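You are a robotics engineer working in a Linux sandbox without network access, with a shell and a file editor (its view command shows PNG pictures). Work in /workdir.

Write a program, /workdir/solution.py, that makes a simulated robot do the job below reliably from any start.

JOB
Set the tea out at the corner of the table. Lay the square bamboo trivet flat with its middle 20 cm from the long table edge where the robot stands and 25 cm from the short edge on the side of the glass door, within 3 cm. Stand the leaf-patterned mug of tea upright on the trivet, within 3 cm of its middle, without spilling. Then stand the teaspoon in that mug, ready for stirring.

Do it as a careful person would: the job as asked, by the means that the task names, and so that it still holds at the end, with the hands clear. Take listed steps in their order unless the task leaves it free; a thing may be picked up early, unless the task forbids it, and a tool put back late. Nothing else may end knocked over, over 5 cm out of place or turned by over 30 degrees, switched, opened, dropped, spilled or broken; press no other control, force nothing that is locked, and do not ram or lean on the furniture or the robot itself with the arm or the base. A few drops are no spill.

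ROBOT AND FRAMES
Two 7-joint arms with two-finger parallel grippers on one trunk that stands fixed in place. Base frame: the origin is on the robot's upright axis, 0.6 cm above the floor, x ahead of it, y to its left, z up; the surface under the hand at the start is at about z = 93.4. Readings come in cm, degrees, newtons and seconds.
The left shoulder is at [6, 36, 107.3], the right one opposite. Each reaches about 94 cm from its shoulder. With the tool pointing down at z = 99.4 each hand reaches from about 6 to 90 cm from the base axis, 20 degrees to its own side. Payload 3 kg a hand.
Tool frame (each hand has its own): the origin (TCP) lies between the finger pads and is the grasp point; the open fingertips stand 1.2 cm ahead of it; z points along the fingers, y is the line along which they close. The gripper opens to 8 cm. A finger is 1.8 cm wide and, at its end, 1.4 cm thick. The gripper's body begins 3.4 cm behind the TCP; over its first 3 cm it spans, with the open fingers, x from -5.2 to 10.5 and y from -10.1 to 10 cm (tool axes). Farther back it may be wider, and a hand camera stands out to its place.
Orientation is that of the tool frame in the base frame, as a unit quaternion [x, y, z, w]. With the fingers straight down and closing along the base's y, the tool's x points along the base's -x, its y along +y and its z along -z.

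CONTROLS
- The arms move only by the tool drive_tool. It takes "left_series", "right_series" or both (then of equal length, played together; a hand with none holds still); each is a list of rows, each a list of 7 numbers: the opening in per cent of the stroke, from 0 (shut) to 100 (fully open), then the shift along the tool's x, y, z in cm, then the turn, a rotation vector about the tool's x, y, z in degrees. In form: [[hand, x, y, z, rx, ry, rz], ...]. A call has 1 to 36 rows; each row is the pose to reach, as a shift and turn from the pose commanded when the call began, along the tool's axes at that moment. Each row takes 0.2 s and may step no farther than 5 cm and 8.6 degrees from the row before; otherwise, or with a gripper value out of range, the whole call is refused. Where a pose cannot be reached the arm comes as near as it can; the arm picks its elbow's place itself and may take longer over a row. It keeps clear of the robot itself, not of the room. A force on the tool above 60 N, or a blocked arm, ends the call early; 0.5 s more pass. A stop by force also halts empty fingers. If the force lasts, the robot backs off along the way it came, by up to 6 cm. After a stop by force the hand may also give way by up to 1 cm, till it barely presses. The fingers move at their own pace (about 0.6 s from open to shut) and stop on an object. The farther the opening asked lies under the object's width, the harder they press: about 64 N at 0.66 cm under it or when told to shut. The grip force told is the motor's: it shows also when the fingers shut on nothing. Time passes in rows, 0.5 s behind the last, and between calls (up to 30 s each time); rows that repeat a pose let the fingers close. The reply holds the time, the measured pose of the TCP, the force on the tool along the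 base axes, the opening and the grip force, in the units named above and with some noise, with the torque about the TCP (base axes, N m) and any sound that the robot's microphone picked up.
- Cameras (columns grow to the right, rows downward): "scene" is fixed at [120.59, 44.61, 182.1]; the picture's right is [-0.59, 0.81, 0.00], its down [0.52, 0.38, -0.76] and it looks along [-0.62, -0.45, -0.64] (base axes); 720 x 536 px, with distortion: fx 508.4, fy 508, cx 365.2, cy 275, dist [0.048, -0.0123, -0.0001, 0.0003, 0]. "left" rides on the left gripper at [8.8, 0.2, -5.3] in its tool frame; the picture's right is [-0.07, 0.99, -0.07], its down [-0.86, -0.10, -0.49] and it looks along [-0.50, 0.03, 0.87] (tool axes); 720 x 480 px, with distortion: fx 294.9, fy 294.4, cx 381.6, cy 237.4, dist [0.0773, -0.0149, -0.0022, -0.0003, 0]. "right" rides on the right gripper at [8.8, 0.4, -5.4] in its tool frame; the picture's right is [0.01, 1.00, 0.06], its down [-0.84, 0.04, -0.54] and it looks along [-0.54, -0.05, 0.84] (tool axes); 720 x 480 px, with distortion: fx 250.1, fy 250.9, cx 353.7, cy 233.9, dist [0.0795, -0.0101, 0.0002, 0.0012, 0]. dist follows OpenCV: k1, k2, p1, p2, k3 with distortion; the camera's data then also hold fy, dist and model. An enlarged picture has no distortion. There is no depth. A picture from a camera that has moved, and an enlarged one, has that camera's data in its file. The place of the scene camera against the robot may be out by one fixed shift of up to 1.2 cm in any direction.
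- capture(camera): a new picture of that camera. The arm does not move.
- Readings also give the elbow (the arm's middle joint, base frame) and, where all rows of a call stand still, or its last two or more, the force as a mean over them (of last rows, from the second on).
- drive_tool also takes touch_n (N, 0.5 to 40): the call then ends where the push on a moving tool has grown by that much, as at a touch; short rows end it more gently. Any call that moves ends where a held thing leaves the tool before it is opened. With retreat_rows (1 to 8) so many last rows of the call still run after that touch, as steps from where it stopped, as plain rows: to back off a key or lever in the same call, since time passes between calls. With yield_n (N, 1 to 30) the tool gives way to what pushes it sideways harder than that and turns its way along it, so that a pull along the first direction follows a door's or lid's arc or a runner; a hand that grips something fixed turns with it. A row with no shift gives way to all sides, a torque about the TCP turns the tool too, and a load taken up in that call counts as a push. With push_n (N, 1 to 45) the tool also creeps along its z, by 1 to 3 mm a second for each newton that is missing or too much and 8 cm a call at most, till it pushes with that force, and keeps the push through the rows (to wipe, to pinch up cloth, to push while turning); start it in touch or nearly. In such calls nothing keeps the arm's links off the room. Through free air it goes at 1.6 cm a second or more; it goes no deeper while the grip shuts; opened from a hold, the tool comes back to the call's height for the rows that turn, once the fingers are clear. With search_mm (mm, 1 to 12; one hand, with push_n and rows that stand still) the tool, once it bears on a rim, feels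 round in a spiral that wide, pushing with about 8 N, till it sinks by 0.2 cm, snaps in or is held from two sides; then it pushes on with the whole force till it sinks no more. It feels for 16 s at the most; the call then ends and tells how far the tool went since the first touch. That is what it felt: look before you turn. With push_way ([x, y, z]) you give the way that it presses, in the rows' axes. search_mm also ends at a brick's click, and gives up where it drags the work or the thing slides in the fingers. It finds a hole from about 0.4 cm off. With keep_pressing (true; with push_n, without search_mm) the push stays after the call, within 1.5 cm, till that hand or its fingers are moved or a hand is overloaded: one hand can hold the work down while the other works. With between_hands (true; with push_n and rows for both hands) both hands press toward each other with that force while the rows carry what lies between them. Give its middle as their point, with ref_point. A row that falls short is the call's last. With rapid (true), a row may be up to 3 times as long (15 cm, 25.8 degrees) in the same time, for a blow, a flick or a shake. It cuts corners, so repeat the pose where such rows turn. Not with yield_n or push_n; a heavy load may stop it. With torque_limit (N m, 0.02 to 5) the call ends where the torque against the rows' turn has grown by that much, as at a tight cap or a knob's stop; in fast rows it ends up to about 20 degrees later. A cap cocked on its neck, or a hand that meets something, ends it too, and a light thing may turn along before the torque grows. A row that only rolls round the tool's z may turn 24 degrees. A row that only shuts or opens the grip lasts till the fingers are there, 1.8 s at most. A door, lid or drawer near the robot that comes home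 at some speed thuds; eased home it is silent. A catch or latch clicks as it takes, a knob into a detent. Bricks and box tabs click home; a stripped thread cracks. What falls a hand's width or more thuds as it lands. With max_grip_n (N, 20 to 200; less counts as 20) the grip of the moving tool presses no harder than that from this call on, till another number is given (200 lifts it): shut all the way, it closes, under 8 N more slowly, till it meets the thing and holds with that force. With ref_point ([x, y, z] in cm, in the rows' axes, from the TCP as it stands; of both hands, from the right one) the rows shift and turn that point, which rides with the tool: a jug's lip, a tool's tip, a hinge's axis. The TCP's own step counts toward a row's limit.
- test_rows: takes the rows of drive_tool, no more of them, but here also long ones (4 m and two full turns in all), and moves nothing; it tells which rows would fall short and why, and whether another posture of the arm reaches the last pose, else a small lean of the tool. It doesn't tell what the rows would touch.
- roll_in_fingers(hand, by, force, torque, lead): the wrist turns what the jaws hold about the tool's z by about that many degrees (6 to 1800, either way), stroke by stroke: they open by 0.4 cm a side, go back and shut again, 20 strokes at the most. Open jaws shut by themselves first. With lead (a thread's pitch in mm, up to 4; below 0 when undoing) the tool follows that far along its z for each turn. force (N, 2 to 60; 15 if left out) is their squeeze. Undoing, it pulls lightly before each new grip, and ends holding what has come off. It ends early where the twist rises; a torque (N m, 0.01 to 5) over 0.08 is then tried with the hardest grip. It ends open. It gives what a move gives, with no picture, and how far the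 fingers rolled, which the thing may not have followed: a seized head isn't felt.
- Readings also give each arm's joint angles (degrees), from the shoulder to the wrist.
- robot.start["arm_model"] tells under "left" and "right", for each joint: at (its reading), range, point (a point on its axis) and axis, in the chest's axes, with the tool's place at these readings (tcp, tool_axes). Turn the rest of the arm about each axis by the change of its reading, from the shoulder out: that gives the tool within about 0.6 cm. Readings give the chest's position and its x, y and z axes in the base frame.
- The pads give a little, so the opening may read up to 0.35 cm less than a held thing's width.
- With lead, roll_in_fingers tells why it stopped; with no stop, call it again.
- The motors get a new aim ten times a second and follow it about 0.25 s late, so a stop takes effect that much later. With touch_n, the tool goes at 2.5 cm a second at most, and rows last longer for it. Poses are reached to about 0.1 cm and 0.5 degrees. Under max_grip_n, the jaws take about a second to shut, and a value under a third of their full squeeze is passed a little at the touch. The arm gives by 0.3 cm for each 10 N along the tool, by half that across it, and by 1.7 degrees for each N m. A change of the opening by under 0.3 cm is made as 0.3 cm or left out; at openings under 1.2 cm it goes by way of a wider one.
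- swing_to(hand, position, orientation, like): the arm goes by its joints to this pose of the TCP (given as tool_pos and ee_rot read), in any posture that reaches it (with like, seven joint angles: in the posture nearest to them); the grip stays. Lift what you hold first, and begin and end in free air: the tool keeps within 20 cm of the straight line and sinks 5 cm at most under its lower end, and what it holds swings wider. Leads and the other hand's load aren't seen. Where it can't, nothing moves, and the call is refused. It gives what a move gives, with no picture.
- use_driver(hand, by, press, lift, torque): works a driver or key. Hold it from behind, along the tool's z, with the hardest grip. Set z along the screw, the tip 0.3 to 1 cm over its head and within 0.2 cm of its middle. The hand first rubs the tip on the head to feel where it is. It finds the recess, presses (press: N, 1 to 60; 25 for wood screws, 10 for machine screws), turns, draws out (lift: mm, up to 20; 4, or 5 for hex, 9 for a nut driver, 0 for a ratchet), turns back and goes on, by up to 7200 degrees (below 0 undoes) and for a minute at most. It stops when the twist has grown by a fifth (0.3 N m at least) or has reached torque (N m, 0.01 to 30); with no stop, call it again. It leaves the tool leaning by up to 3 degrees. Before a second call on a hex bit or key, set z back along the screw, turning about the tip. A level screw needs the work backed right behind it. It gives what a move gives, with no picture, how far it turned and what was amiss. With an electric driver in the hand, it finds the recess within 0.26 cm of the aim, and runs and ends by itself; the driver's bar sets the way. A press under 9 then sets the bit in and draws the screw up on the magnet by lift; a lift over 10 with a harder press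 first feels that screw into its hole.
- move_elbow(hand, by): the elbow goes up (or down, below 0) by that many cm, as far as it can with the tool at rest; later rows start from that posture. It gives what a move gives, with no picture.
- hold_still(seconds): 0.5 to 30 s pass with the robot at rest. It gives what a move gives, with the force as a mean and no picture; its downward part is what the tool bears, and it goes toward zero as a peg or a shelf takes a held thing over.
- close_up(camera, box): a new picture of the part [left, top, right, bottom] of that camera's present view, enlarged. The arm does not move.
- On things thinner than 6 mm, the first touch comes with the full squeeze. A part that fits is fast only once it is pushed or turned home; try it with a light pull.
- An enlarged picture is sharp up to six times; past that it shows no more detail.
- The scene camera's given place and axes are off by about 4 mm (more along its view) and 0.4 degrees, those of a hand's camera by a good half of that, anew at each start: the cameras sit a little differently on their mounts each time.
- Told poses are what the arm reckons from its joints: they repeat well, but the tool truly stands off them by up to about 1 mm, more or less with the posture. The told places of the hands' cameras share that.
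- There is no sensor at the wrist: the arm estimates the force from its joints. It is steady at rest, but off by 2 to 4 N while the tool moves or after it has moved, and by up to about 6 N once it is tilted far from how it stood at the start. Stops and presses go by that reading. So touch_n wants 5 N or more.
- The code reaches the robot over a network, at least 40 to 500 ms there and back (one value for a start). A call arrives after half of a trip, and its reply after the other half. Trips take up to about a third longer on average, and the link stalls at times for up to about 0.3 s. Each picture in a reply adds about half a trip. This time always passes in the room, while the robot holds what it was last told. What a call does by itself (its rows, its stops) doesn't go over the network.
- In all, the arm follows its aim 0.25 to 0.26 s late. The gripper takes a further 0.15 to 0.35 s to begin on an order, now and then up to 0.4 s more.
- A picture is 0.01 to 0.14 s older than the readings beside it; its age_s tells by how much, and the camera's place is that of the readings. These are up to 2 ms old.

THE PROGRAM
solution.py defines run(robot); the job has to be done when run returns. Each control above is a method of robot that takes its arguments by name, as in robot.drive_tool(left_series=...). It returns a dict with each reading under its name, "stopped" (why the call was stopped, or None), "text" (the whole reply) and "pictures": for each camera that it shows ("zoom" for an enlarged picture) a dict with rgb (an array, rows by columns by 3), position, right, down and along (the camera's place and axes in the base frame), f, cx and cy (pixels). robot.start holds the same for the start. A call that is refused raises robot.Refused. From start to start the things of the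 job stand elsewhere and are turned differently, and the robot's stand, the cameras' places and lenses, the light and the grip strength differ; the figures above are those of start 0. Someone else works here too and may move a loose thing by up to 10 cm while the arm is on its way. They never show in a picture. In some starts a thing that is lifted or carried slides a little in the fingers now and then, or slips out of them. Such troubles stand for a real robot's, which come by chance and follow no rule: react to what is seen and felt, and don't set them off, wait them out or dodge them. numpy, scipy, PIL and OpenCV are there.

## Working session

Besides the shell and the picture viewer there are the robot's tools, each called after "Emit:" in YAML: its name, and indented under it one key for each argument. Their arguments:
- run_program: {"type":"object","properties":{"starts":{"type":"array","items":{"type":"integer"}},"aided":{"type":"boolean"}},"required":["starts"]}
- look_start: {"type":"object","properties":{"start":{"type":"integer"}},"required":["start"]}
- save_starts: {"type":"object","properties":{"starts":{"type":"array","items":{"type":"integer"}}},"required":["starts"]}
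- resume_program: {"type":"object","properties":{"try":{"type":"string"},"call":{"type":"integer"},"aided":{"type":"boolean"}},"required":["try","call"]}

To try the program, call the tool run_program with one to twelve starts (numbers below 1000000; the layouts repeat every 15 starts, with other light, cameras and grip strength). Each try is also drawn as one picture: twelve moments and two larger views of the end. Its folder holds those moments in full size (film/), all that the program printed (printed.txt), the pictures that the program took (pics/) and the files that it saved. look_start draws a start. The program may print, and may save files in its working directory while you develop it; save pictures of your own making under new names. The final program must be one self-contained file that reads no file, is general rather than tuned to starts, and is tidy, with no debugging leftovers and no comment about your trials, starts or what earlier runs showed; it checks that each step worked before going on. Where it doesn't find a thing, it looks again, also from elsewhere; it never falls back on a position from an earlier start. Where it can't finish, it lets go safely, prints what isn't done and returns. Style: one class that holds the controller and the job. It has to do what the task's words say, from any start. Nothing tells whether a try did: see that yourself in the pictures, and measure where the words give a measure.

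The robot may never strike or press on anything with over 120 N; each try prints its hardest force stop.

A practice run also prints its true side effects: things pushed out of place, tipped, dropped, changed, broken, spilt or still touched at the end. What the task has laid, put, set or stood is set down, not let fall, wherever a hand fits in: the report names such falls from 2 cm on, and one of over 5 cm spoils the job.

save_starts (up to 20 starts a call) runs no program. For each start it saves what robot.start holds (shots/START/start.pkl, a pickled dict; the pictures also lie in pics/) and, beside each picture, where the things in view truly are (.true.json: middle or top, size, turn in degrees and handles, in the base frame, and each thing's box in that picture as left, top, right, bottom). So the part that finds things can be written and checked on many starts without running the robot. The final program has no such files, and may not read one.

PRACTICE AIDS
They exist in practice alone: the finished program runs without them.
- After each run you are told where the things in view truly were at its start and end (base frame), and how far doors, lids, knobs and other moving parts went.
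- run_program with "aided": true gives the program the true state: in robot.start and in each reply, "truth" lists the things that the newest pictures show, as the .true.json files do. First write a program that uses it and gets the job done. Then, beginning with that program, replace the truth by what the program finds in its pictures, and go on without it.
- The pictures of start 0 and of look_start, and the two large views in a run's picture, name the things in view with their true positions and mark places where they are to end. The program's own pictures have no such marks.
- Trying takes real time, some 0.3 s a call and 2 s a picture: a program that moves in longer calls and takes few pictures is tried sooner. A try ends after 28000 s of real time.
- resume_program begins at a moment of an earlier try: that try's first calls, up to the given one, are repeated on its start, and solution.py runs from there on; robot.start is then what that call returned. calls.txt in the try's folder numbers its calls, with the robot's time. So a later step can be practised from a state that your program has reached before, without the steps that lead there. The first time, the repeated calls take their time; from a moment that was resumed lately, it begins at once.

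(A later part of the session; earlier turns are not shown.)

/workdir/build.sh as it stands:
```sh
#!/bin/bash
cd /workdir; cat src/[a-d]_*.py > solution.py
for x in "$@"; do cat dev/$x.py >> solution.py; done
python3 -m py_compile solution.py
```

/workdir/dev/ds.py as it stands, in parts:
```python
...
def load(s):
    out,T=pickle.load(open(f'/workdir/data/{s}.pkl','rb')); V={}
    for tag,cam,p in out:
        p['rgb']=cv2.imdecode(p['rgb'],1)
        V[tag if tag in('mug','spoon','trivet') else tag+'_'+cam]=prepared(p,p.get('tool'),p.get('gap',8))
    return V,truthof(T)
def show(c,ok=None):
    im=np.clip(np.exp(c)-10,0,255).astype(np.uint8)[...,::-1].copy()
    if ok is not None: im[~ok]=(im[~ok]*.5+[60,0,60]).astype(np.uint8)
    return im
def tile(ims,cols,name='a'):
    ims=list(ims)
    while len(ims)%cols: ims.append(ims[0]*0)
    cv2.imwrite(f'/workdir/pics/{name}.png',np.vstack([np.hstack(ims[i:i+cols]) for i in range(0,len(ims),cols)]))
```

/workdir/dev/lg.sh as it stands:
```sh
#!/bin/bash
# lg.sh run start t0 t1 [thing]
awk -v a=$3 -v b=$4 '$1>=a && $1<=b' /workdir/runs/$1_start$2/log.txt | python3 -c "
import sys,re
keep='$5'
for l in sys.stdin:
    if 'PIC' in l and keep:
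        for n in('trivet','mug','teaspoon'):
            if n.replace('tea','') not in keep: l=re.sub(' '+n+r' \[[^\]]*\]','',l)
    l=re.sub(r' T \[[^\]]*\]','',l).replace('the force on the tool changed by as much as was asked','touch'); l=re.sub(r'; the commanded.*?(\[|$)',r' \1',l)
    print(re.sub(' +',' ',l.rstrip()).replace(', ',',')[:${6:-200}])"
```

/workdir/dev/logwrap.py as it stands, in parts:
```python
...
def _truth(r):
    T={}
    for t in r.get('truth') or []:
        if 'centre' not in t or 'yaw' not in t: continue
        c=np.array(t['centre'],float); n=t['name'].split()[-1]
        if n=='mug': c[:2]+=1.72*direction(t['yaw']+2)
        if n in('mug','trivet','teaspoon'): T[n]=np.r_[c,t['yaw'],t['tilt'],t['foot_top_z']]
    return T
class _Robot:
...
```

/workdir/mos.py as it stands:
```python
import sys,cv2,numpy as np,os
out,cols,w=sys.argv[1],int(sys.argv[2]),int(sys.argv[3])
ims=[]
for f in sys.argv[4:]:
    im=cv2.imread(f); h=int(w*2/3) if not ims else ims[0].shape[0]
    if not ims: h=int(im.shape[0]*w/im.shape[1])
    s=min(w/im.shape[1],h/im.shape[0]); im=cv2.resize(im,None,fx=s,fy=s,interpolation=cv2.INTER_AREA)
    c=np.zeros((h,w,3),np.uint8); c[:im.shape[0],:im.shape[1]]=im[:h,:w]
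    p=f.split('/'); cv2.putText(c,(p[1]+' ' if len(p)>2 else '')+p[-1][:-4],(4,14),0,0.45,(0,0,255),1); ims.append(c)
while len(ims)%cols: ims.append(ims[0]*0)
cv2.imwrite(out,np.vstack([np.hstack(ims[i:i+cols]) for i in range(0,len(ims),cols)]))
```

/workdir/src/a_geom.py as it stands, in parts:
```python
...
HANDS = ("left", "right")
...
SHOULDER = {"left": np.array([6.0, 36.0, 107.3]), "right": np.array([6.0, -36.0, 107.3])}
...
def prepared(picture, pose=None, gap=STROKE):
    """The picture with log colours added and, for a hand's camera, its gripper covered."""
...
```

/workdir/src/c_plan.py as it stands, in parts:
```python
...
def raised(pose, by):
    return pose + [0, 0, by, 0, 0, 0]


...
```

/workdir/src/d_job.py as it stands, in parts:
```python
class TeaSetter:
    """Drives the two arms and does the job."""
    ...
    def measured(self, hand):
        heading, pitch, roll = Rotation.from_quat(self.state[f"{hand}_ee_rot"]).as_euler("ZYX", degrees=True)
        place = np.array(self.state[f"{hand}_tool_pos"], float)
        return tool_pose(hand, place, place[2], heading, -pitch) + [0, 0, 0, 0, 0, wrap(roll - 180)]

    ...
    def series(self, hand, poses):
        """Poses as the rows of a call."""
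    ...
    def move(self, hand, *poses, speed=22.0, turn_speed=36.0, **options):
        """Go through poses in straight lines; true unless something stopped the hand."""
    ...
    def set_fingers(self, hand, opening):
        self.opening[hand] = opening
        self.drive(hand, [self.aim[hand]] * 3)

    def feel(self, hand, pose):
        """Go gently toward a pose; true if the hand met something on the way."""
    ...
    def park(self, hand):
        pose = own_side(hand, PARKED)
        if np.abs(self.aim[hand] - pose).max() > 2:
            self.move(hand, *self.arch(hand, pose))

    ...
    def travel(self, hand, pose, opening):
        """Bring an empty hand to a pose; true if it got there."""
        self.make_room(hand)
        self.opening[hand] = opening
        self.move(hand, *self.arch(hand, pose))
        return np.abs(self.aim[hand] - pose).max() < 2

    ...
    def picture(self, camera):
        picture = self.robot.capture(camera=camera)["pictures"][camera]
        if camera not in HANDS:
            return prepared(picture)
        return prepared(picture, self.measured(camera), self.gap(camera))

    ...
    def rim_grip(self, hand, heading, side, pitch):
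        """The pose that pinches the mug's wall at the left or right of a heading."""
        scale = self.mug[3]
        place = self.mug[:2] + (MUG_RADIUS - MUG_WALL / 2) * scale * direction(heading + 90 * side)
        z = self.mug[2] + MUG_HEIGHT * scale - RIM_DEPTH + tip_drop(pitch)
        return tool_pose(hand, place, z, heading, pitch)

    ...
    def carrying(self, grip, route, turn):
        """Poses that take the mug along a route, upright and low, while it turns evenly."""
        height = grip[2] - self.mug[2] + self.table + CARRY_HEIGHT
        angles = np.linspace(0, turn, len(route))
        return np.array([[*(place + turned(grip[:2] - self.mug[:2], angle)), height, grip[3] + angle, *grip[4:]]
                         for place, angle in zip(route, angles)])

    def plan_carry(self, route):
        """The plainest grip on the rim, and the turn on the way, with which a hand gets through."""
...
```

View /workdir/runs/010_start36/film.png

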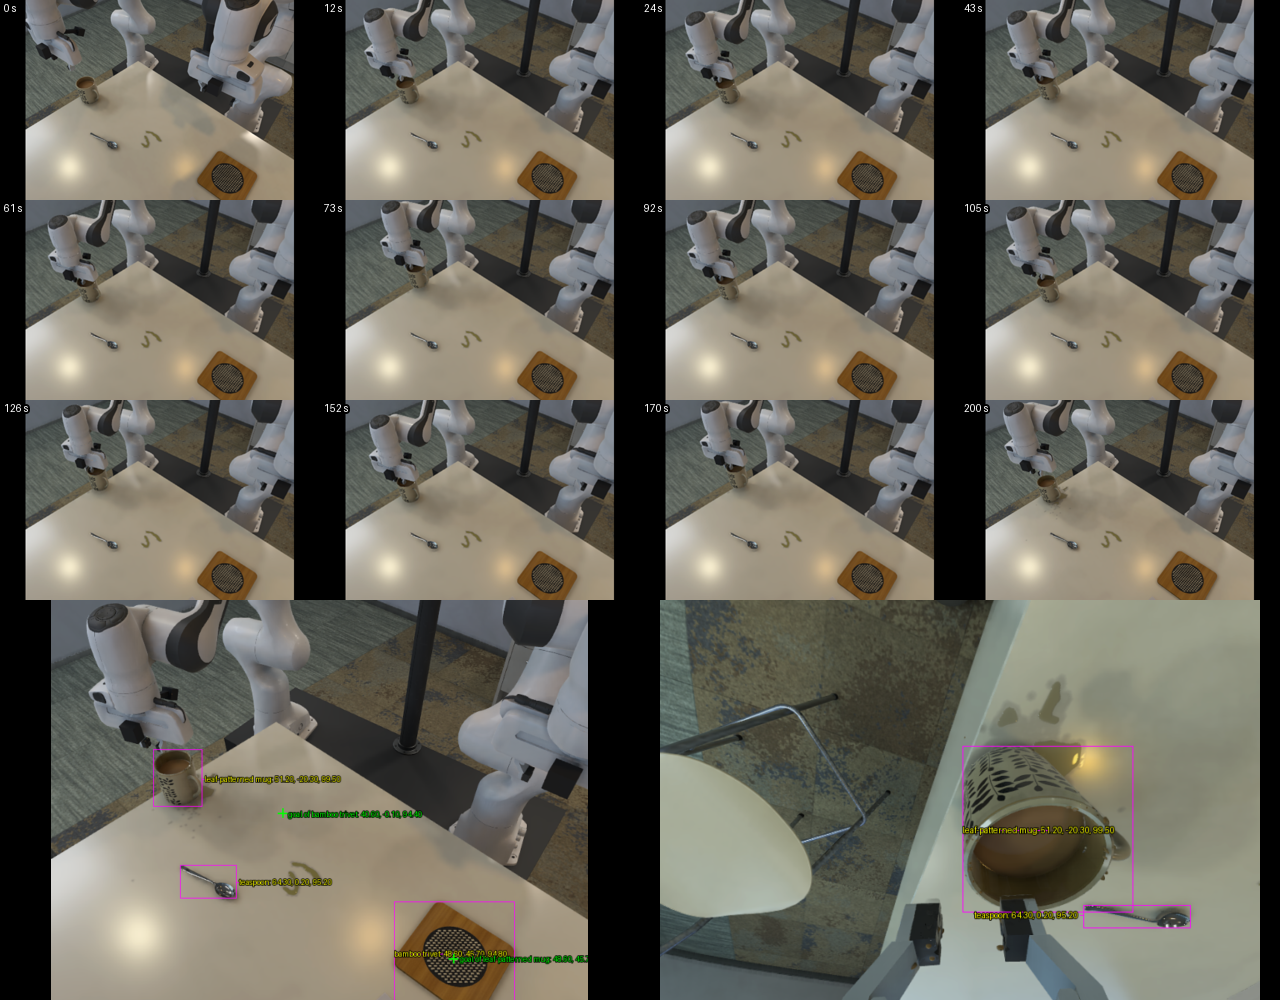

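```bash
cd /workdir && dev/lg.sh 010 36 180 200 mug 170; dev/lg.sh 010 32 122 150 mug 150 | grep -v feel;  dev/lg.sh 010 42 48 62 mug 150; python3 - <<'EOF'
import pickle
out,T=pickle.load(open('/workdir/data/3.pkl','rb')); print(T['leaf-patterned mug'])
EOF
cat > dev/x_drop.py <<'EOF'

def run(robot):
    R=_Robot(robot); j=_J[0]=TeaSetter(R)
    for h in HANDS: j.park(h)
    T=_truth(robot.capture(camera='scene')); T.update(_truth(robot.start))
    j.table=T['trivet'][5]; j.trivet=np.r_[T['trivet'][:2],0]
    m=T['mug']; h='right'
    mode={52:'drag8',57:'drop1.7',53:'drop2.5move',58:'drag2.5',68:'drop1.0',76:'dragdeep8',64:'guard'}[int(m[0])]; print(mode)
    j.mug=np.array([m[0],m[1],j.table,1,m[3]+180])
    home=m[:2].copy(); toward=(SHOULDER[h][:2]-home); toward/=np.linalg.norm(toward)
    for k in range(6):
        target=home+toward*(9 if k%2==0 else 1)
        route=np.linspace(j.mug[:2],target,10)
        h,hold,turn=j.plan_carry(route); grip=j.rim_grip(h,*hold)
        if k==0: j.travel(h,raised(grip,8),3.0); j.picture(h)
        poses=j.carrying(grip,route,0); poses[:,2]=grip[2]
        if mode.startswith('drag'):
            up=0.6 if 'deep' in mode else 1.7
            j.move(h,raised(grip,3)); j.feel(h,raised(grip,up)); j.set_fingers(h,0)
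            for p in (poses[-1],poses[0],poses[-1]): j.move(h,raised(p,up),speed=2.5 if '2.5' in mode else 8)
        elif mode=='guard':
            j.move(h,raised(grip,3)); j.feel(h,grip); j.set_fingers(h,0); j.move(h,raised(grip,1),speed=3)
            for p in (poses[-1],poses[0],poses[-1]):
                for _ in range(5):
                    if j.move(h,raised(p,1),speed=2.4,touch_n=[3,4,5][k//2]): break
            j.feel(h,raised(j.aim[h],-1.5))
        else:
            up=float(mode[4:7])
            j.move(h,raised(grip,3)); j.feel(h,grip); j.set_fingers(h,0); j.move(h,raised(grip,up),speed=3)
            if 'move' in mode:
                rows=j.series(h,[raised(p,up) for p in np.linspace(poses[0],poses[-1],8)[1:]])[h+'_series']
                for r in rows[2:]: r[0]=40
                j.state=R.drive_tool(**{h+'_series':rows}); j.aim[h]=j.measured(h)
        j.set_fingers(h,2.6); j.move(h,raised(j.aim[h],3))
        m=R.T['mug']; j.mug=np.array([m[0],m[1],j.table,1,m[3]+180])
        if m[4]>10: break
    j.move(h,raised(j.aim[h],10)); j.picture(h)
EOF
./build.sh logwrap x_drop
```

```text
 183.0 feel (right,[ 45.05 -28.08 103.7 196.98 0. 0. ]) -> False
 183.0 #90 drive r [45.07,-28.04,103.76] F [0.2,0.1,2.2] gap 0.56 64.9 HELD mug [-0.1 3.6 4.3] tilt 1 foot 0.0
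 185.0 #91 drive r [45.04,-28.08,105.33] F [1.0,-0.1,-6.7] gap 0.56 64.8 HELD mug [-0. 3.6 4.3] tilt 2 foot 1.4
 187.0 #92 drive r [52.32,-25.55,105.51] F [-0.5,-0.8,-1.8] gap 0.4 65.1 HELD mug [-0.1 3.7 6. ] tilt 0 foot 0.0
 189.3 #93 drive r [45.0,-28.05,105.5] F [0.1,0.4,1.0] gap 0.4 65.0 HELD mug [-0.1 3.7 6. ] tilt 0 foot 0.0
 191.6 #94 drive r [52.42,-25.55,105.49] F [-0.1,-0.2,2.0] gap 0.4 64.7 HELD mug [-0.1 3.7 6. ] tilt 0 foot 0.0
 194.0 #95 drive r [52.41,-25.54,105.49] F [0.1,0.3,-3.4] gap 0.4 65.2 HELD mug [-0.1 3.7 6. ] tilt 0 foot 0.0 ['touch_n'] STOP stopped in row 4 (right hand): touch
 195.7 feel (right,[ 52.38 -25.56 103.24 197. 0.08 -0.1 ]) -> True
 195.7 #96 drive r [52.41,-25.55,105.5] F [-0.1,0.3,-1.0] gap 2.6 0.1
 197.6 #97 drive r [52.32,-25.57,108.45] F [-0.3,0.7,-0.4] gap 2.6 0.0
 122.9 #68 drive r [79.51,-23.62,104.41] F [1.1,0.4,-6.8] gap 0.59 20.4 HELD mug [1.4 3.6 4.5] tilt 3 foot 1.1
 124.5 #69 drive r [87.26,-21.75,104.41] F [-0.4,1.7,-4.2] gap 0.59 19.5 HELD mug [1.5 3.6 4.5] tilt 3 foot 1.2
 126.7 #70 drive r [79.49,-23.61,104.42] F [2.8,2.0,-4.4] gap 0.59 20.0 HELD mug [1.4 3.5 4.5] tilt 2 foot 1.2
 128.9 #71 drive r [87.25,-21.73,104.39] F [0.0,1.0,-3.9] gap 0.59 20.3 HELD mug [1.4 3.3 4.9] tilt 7 foot 0.2
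 131.3 #72 drive r [87.29,-21.69,102.91] F [0.4,2.0,-0.8] gap 0.56 19.7 HELD mug [1.3 3.7 4.4] tilt 1 foot 0.0 ['touch_n'] STOP stopped in row 8 (righ
 133.6 #73 drive r [87.26,-21.78,102.87] F [0.7,2.4,-1.0] gap 0.56 19.7 HELD mug [1.3 3.7 4.4] tilt 1 foot 0.0 ['touch_n'] STOP stopped in row 4 (righ
 135.2 #74 drive r [87.37,-21.71,102.87] F [1.0,1.2,-0.1] gap 2.58 0.1
 136.8 #75 drive r [87.27,-21.68,105.92] F [0.0,1.1,-1.1] gap 2.58 0.0
 138.0 plan_carry (arr(10,2)) -> (right,(-182.54,1,-20),0)
 138.0 #77 drive r [86.71,-21.87,105.67] F [0.6,0.8,0.1] gap 2.58 0.0
 139.8 #78 drive r [86.74,-21.92,102.71] F [0.8,1.3,1.3] gap 2.58 0.3 ['touch_n']
 142.6 #79 drive r [86.73,-21.91,102.71] F [-0.1,1.5,1.2] gap 0.62 19.9 HELD mug [1.5 3.7 4.3] tilt 0 foot 0.0
 144.2 #80 drive r [86.76,-22.04,104.4] F [1.9,2.2,-5.8] gap 0.62 20.0 HELD mug [1.5 3.7 4.3] tilt 1 foot 1.5
 146.0 #81 drive r [78.71,-23.44,104.74] F [2.7,2.2,-1.0] gap 0.0 15.7 STOP stopped in row 8 (right hand): the held thing left the tool
 148.6 #82 drive r [78.71,-23.45,104.75] F [2.8,2.2,-1.2] gap 2.6 0.1
 49.1 #26 drive l [70.76,-3.58,104.75] F [-1.9,1.3,-7.8] gap 0.55 61.2 HELD mug [1.3 3.6 4.6] tilt 1 foot 1.4
 51.3 #27 drive l [77.78,0.18,104.77] F [-1.4,-0.1,-7.5] gap 0.53 61.1 HELD mug [1.2 3.6 5. ] tilt 5 foot 0.7
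 53.5 #28 drive l [70.8,-3.47,104.77] F [0.7,0.8,-6.0] gap 0.53 61.1 HELD mug [1.1 3.5 5. ] tilt 5 foot 0.7
 55.7 #29 drive l [70.8,-3.43,103.58] F [-1.2,-1.2,-4.9] gap 0.53 61.2 HELD mug [1.2 3.6 4.9] tilt 4 foot -0.3 ['touch_n'] STOP stopped in row 8 (left
 58.1 #30 drive l [70.74,-3.5,103.55] F [0.1,0.4,-5.3] gap 0.53 60.7 HELD mug [1.2 3.6 4.8] tilt 4 foot -0.3 ['touch_n'] STOP stopped in row 4 (left h
 59.7 feel (left,[ 70.79 -3.47 102.55 156.17 -20.04 -0.1 ]) -> True
 59.7 #31 drive l [70.75,-3.49,103.57] F [-0.5,0.7,-1.3] gap 2.64 0.1
 61.5 #32 drive l [70.75,-3.42,106.54] F [0.0,0.6,-0.1] gap 2.64 0.0
{'name': 'leaf-patterned mug', 'centre': [68.6, -22.4, 98.7], 'size': [11.5, 8.0, 10.0], 'yaw': -96.0, 'tilt': 0, 'foot_top_z': [93.7, 103.7], 'handles': [[69.1, -17.3, 100.0]]}
```

Emit:
run_program:
  starts: [6,7,5,11,3,1,13]
  aided: true

```text
start 6: the program ran to its end; ended at 97 s after 61 calls; force stops 0; side effects: none; picture: runs/011_start6/film.png
truly, at the start (base frame, cm): bamboo trivet middle [48.6, 45.7, 94.8], turned -91.0 degrees; table's near right corner top [35.1, 5.5, 94.4], turned -96.0 degrees; leaf-patterned mug middle [52.1, -19.9, 99.5], turned -89.0 degrees; bamboo trivet top [48.6, 45.7, 95.2], turned -89.0 degrees; teaspoon middle [64.3, 0.2, 95.2], turned 96.0 degrees; paper napkin middle [73.7, 43.0, 94.5], its own corners [[63.8, 51.7, 94.6], [61.0, 39.5, 94.5], [83.6, 34.3, 94.5], [86.4, 46.5, 94.5]], 100% lying open
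truly, at the end (base frame, cm): bamboo trivet middle [48.6, 45.7, 94.8], turned -91.0 degrees; table's near right corner top [35.1, 5.5, 94.4], turned -96.0 degrees; leaf-patterned mug middle [51.4, -20.3, 99.5], turned -92.0 degrees; bamboo trivet top [48.6, 45.7, 95.2], turned -89.0 degrees; teaspoon middle [64.3, 0.2, 95.2], turned 96.0 degrees
drag8

start 7: the program ran to its end; ended at 70 s after 49 calls; force stops 0; side effects: none; picture: runs/011_start7/film.png
truly, at the start (base frame, cm): bamboo trivet middle [32.1, 42.7, 93.6], turned 177.0 degrees; table's near right corner top [33.5, -22.9, 93.2], turned -89.0 degrees; leaf-patterned mug middle [57.4, -38.4, 98.2], turned -90.0 degrees; bamboo trivet top [32.1, 42.7, 94.0], turned 179.0 degrees; teaspoon middle [28.7, -15.1, 93.9], turned -92.0 degrees; paper napkin middle [67.4, 19.0, 93.3], its own corners [[56.5, 26.4, 93.4], [55.2, 14.0, 93.3], [78.2, 11.5, 93.3], [79.6, 23.9, 93.3]], 100% lying open
truly, at the end (base frame, cm): bamboo trivet middle [32.1, 42.7, 93.6], turned 177.0 degrees; table's near right corner top [33.5, -22.9, 93.2], turned -89.0 degrees; leaf-patterned mug middle [56.8, -42.5, 98.2], turned -85.0 degrees; bamboo trivet top [32.1, 42.7, 94.0], turned 179.0 degrees; teaspoon middle [28.7, -15.1, 93.9], turned -92.0 degrees
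drop1.7

start 5: the program ran to its end; ended at 85 s after 55 calls; force stops 0; side effects: something was spilt; leaf-patterned mug was let fall 2 cm into its place; picture: runs/011_start5/film.png
truly, at the start (base frame, cm): bamboo trivet middle [32.8, 25.4, 94.0], turned 125.0 degrees; table's near right corner top [33.9, -22.4, 93.6], turned -88.0 degrees; leaf-patterned mug middle [53.3, 0.7, 98.6], turned -86.0 degrees; bamboo trivet top [32.8, 25.4, 94.4], turned 127.0 degrees; teaspoon middle [34.9, -4.0, 94.3], turned -173.0 degrees; paper napkin middle [66.6, 20.3, 93.7], its own corners [[55.5, 27.5, 93.8], [54.5, 15.0, 93.7], [77.7, 13.2, 93.7], [78.7, 25.6, 93.7]], 100% lying open
truly, at the end (base frame, cm): bamboo trivet middle [32.8, 25.4, 94.0], turned 125.0 degrees; table's near right corner top [33.9, -22.4, 93.6], turned -88.0 degrees; leaf-patterned mug middle [52.5, -3.2, 98.6], turned -101.0 degrees; bamboo trivet top [32.8, 25.4, 94.4], turned 127.0 degrees; teaspoon middle [34.9, -4.0, 94.3], turned -173.0 degrees; paper napkin middle [66.6, 20.3, 93.7], its own corners [[55.5, 27.5, 93.8], [54.5, 15.0, 93.7], [77.7, 13.2, 93.7], [78.7, 25.6, 93.7]], 100% lying open
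drop2.5move

start 11: the program ran to its end; ended at 133 s after 61 calls; force stops 0; side effects: none; picture: runs/011_start11/film.png
truly, at the start (base frame, cm): bamboo trivet middle [33.1, 13.5, 94.1], turned -85.0 degrees; table's near right corner top [40.1, -20.2, 93.7], turned -84.0 degrees; leaf-patterned mug middle [58.5, -17.4, 98.7], turned -102.0 degrees; bamboo trivet top [33.1, 13.5, 94.4], turned -83.0 degrees; teaspoon middle [63.9, -3.5, 94.4], turned -145.0 degrees; leaf mug top [58.1, -19.0, 94.3], turned -102.0 degrees; paper napkin middle [70.3, 24.3, 93.8], its own corners [[58.9, 30.8, 93.9], [58.6, 18.3, 93.8], [81.8, 17.8, 93.7], [82.1, 30.3, 93.7]], 100% lying open
truly, at the end (base frame, cm): bamboo trivet middle [33.1, 13.5, 94.1], turned -85.0 degrees; table's near right corner top [40.1, -20.2, 93.7], turned -84.0 degrees; leaf-patterned mug middle [57.7, -17.8, 98.7], turned -105.0 degrees; bamboo trivet top [33.1, 13.5, 94.4], turned -83.0 degrees; teaspoon middle [63.9, -3.5, 94.4], turned -145.0 degrees; leaf mug top [57.2, -19.4, 94.3], turned -105.0 degrees
drag2.5

start 3: the program ran to its end; ended at 82 s after 49 calls; force stops 0; side effects: none; picture: runs/011_start3/film.png
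truly, at the start (base frame, cm): bamboo trivet middle [37.3, 24.9, 94.1], turned -81.0 degrees; table's near right corner top [41.5, -11.2, 93.7], turned -95.0 degrees; leaf-patterned mug middle [68.6, -22.4, 98.7], turned -96.0 degrees; bamboo trivet top [37.3, 24.9, 94.4], turned -79.0 degrees; teaspoon middle [80.6, -4.4, 94.4], turned 150.0 degrees; leaf mug top [68.4, -24.1, 94.3], turned -96.0 degrees; paper napkin middle [79.4, 27.0, 93.7], its own corners [[69.3, 35.5, 93.9], [66.7, 23.3, 93.7], [89.4, 18.5, 93.7], [92.0, 30.8, 93.7]], 100% lying open
truly, at the end (base frame, cm): bamboo trivet middle [37.3, 24.9, 94.1], turned -81.0 degrees; table's near right corner top [41.5, -11.2, 93.7], turned -95.0 degrees; leaf-patterned mug middle [69.6, -25.6, 98.7], turned -105.0 degrees; bamboo trivet top [37.3, 24.9, 94.4], turned -79.0 degrees; teaspoon middle [80.6, -4.4, 94.4], turned 150.0 degrees
drop1.0

start 1: the program ran to its end; ended at 100 s after 61 calls; force stops 0; side effects: none; picture: runs/011_start1/film.png
truly, at the start (base frame, cm): bamboo trivet middle [54.9, 15.9, 94.9], turned 36.0 degrees; table's near right corner top [36.4, -2.1, 94.5], turned -93.0 degrees; leaf-patterned mug middle [76.3, -18.0, 99.5], turned -80.0 degrees; bamboo trivet top [54.9, 15.9, 95.2], turned 38.0 degrees; teaspoon middle [76.2, 4.3, 95.2], turned -147.0 degrees; paper napkin middle [72.7, 37.6, 94.5], its own corners [[62.3, 45.7, 94.6], [60.3, 33.4, 94.5], [83.1, 29.5, 94.5], [85.2, 41.9, 94.5]], 100% lying open
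truly, at the end (base frame, cm): bamboo trivet middle [54.9, 15.9, 94.9], turned 36.0 degrees; table's near right corner top [36.4, -2.1, 94.5], turned -93.0 degrees; leaf-patterned mug middle [75.4, -18.3, 99.5], turned -83.0 degrees; bamboo trivet top [54.9, 15.9, 95.2], turned 38.0 degrees; teaspoon middle [76.2, 4.3, 95.2], turned -147.0 degrees
dragdeep8

start 13: the program ran to its end; ended at 182 s after 88 calls; force stops 0; side effects: none; picture: runs/011_start13/film.png
truly, at the start (base frame, cm): bamboo trivet middle [39.8, 24.3, 94.1], turned 152.0 degrees; table's near right corner top [41.8, -23.0, 93.7], turned -93.0 degrees; leaf-patterned mug middle [64.7, -26.4, 98.7], turned -93.0 degrees; bamboo trivet top [39.8, 24.3, 94.4], turned 154.0 degrees; teaspoon middle [78.2, -15.8, 94.4], turned -150.0 degrees; leaf mug top [64.6, -28.1, 94.3], turned -93.0 degrees; paper napkin middle [78.6, 16.3, 93.7], its own corners [[68.3, 24.5, 93.8], [66.1, 12.2, 93.7], [88.9, 8.1, 93.7], [91.1, 20.4, 93.7]], 100% lying open
truly, at the end (base frame, cm): bamboo trivet middle [39.8, 24.3, 94.1], turned 152.0 degrees; table's near right corner top [41.8, -23.0, 93.7], turned -93.0 degrees; leaf-patterned mug middle [64.2, -26.8, 98.7], turned -101.0 degrees; bamboo trivet top [39.8, 24.3, 94.4], turned 154.0 degrees; teaspoon middle [78.2, -15.8, 94.4], turned -150.0 degrees; leaf mug top [63.9, -28.4, 94.3], turned -101.0 degrees
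guard
```

```bash
cd /workdir && python3 mos.py pics/a.png 3 480 $(for s in 6 7 5 11 3 1; do ls runs/011_start$s/pics/*right.png | tail -1; done); grep "touch_n" runs/011_start13/log.txt | grep HELD | awk '{printf "%s ", ($0~/STOP/?"S":".") ($0~/foot -?0.[01]/?"d":"")}'; echo; grep "HELD" runs/011_start13/log.txt | grep -v "foot -\?0.[01]" | sed 's/.* F \[//;s/\].*//' | awk -F, '{printf "%s", $3}'; echo;  grep "HELD" runs/011_start{1,11}/log.txt |  sed 's/.* F \[//;s/\].*//' | awk -F, '{printf "%s", $3}'
```

```text
S S S S S S . . Sd Sd . S . . Sd Sd S S . . . Sd Sd . . S . Sd Sd . . . Sd Sd . . . Sd Sd 
 -11.7 -9.9 -8.6 -10.8 -7.8 -9.2 -10.1 -10.3 -9.3 -10.7 -10.0 -9.9 -10.3 -8.8 -12.8 -9.4 -11.0 -11.4 -11.1 -9.6 -10.7 -11.2 -9.3 -9.5 -9.7 -11.3 -9.0 -11.2 -10.2 -10.3 -11.0 -10.9 -9.7
 -0.6 -0.3 1.7 1.2 0.9 3.1 0.3 2.3 2.7 2.3 3.5 5.6 1.6 2.6 0.7 1.7 0.6 0.9 0.7 0.9 0.4 2.9 -0.5 1.9 1.4 1.0 0.4 1.2 1.0 1.3 0.5 1.3 1.5 -0.8 0.4 1.1 1.5 1.4 1.2 0.2 1.3 2.7 3.2 3.9 1.7 0.2 1.9 3.7
```

View /workdir/pics/a.png

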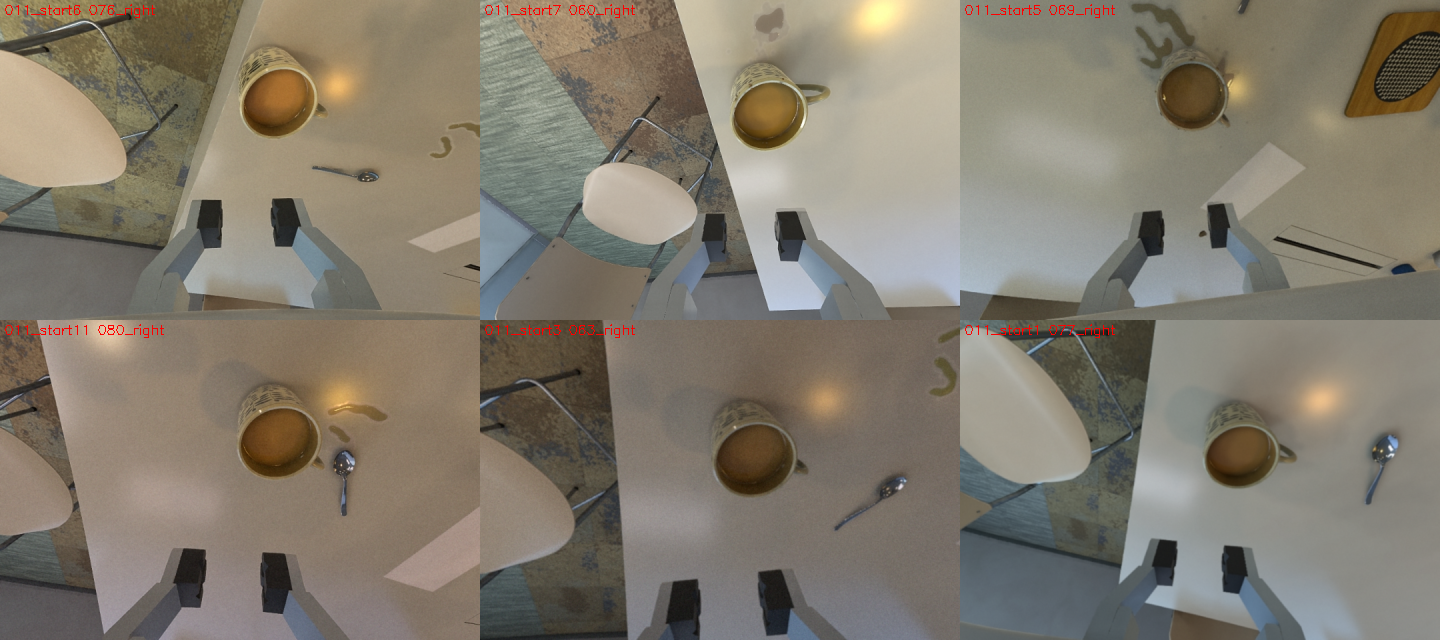

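```bash
cd /workdir/dev && cat >> ds.py <<'EOF'
def runs(pat):
    for d in sorted(glob.glob('/workdir/runs/%s'%pat)):
        if not os.path.exists(d+'/pics.pkl'): continue
        for i,q in enumerate(pickle.load(open(d+'/pics.pkl','rb'))):
            q['name']='%s#%d'%(os.path.basename(d).replace('_start','.'),i); yield q
def pic(q):
    p=dict(q['p']); p['rgb']=cv2.imdecode(p['rgb'],1); return prepared(p,p.get('tool'),p.get('gap',8))
def label(im,t): cv2.putText(im,t,(4,14),0,0.45,(0,0,255),1); return im
EOF
cat > v4.py <<'EOF'
from ds import *
ims=[];seen={}
for q in runs('009_*'):
    if q['who'][-1]=='carry_mug':
        k=q['name'].split('#')[0]; seen[k]=seen.get(k,0)+1
        if seen[k]==2 or (k=='009.30' and seen[k]==1):
            p=pic(q); ims.append(label(cv2.resize(show(p['log'],p['usable']>0),(450,300)),q['name']))
tile(ims,4)
EOF
python3 v4.py
```

```text
(no output)
```

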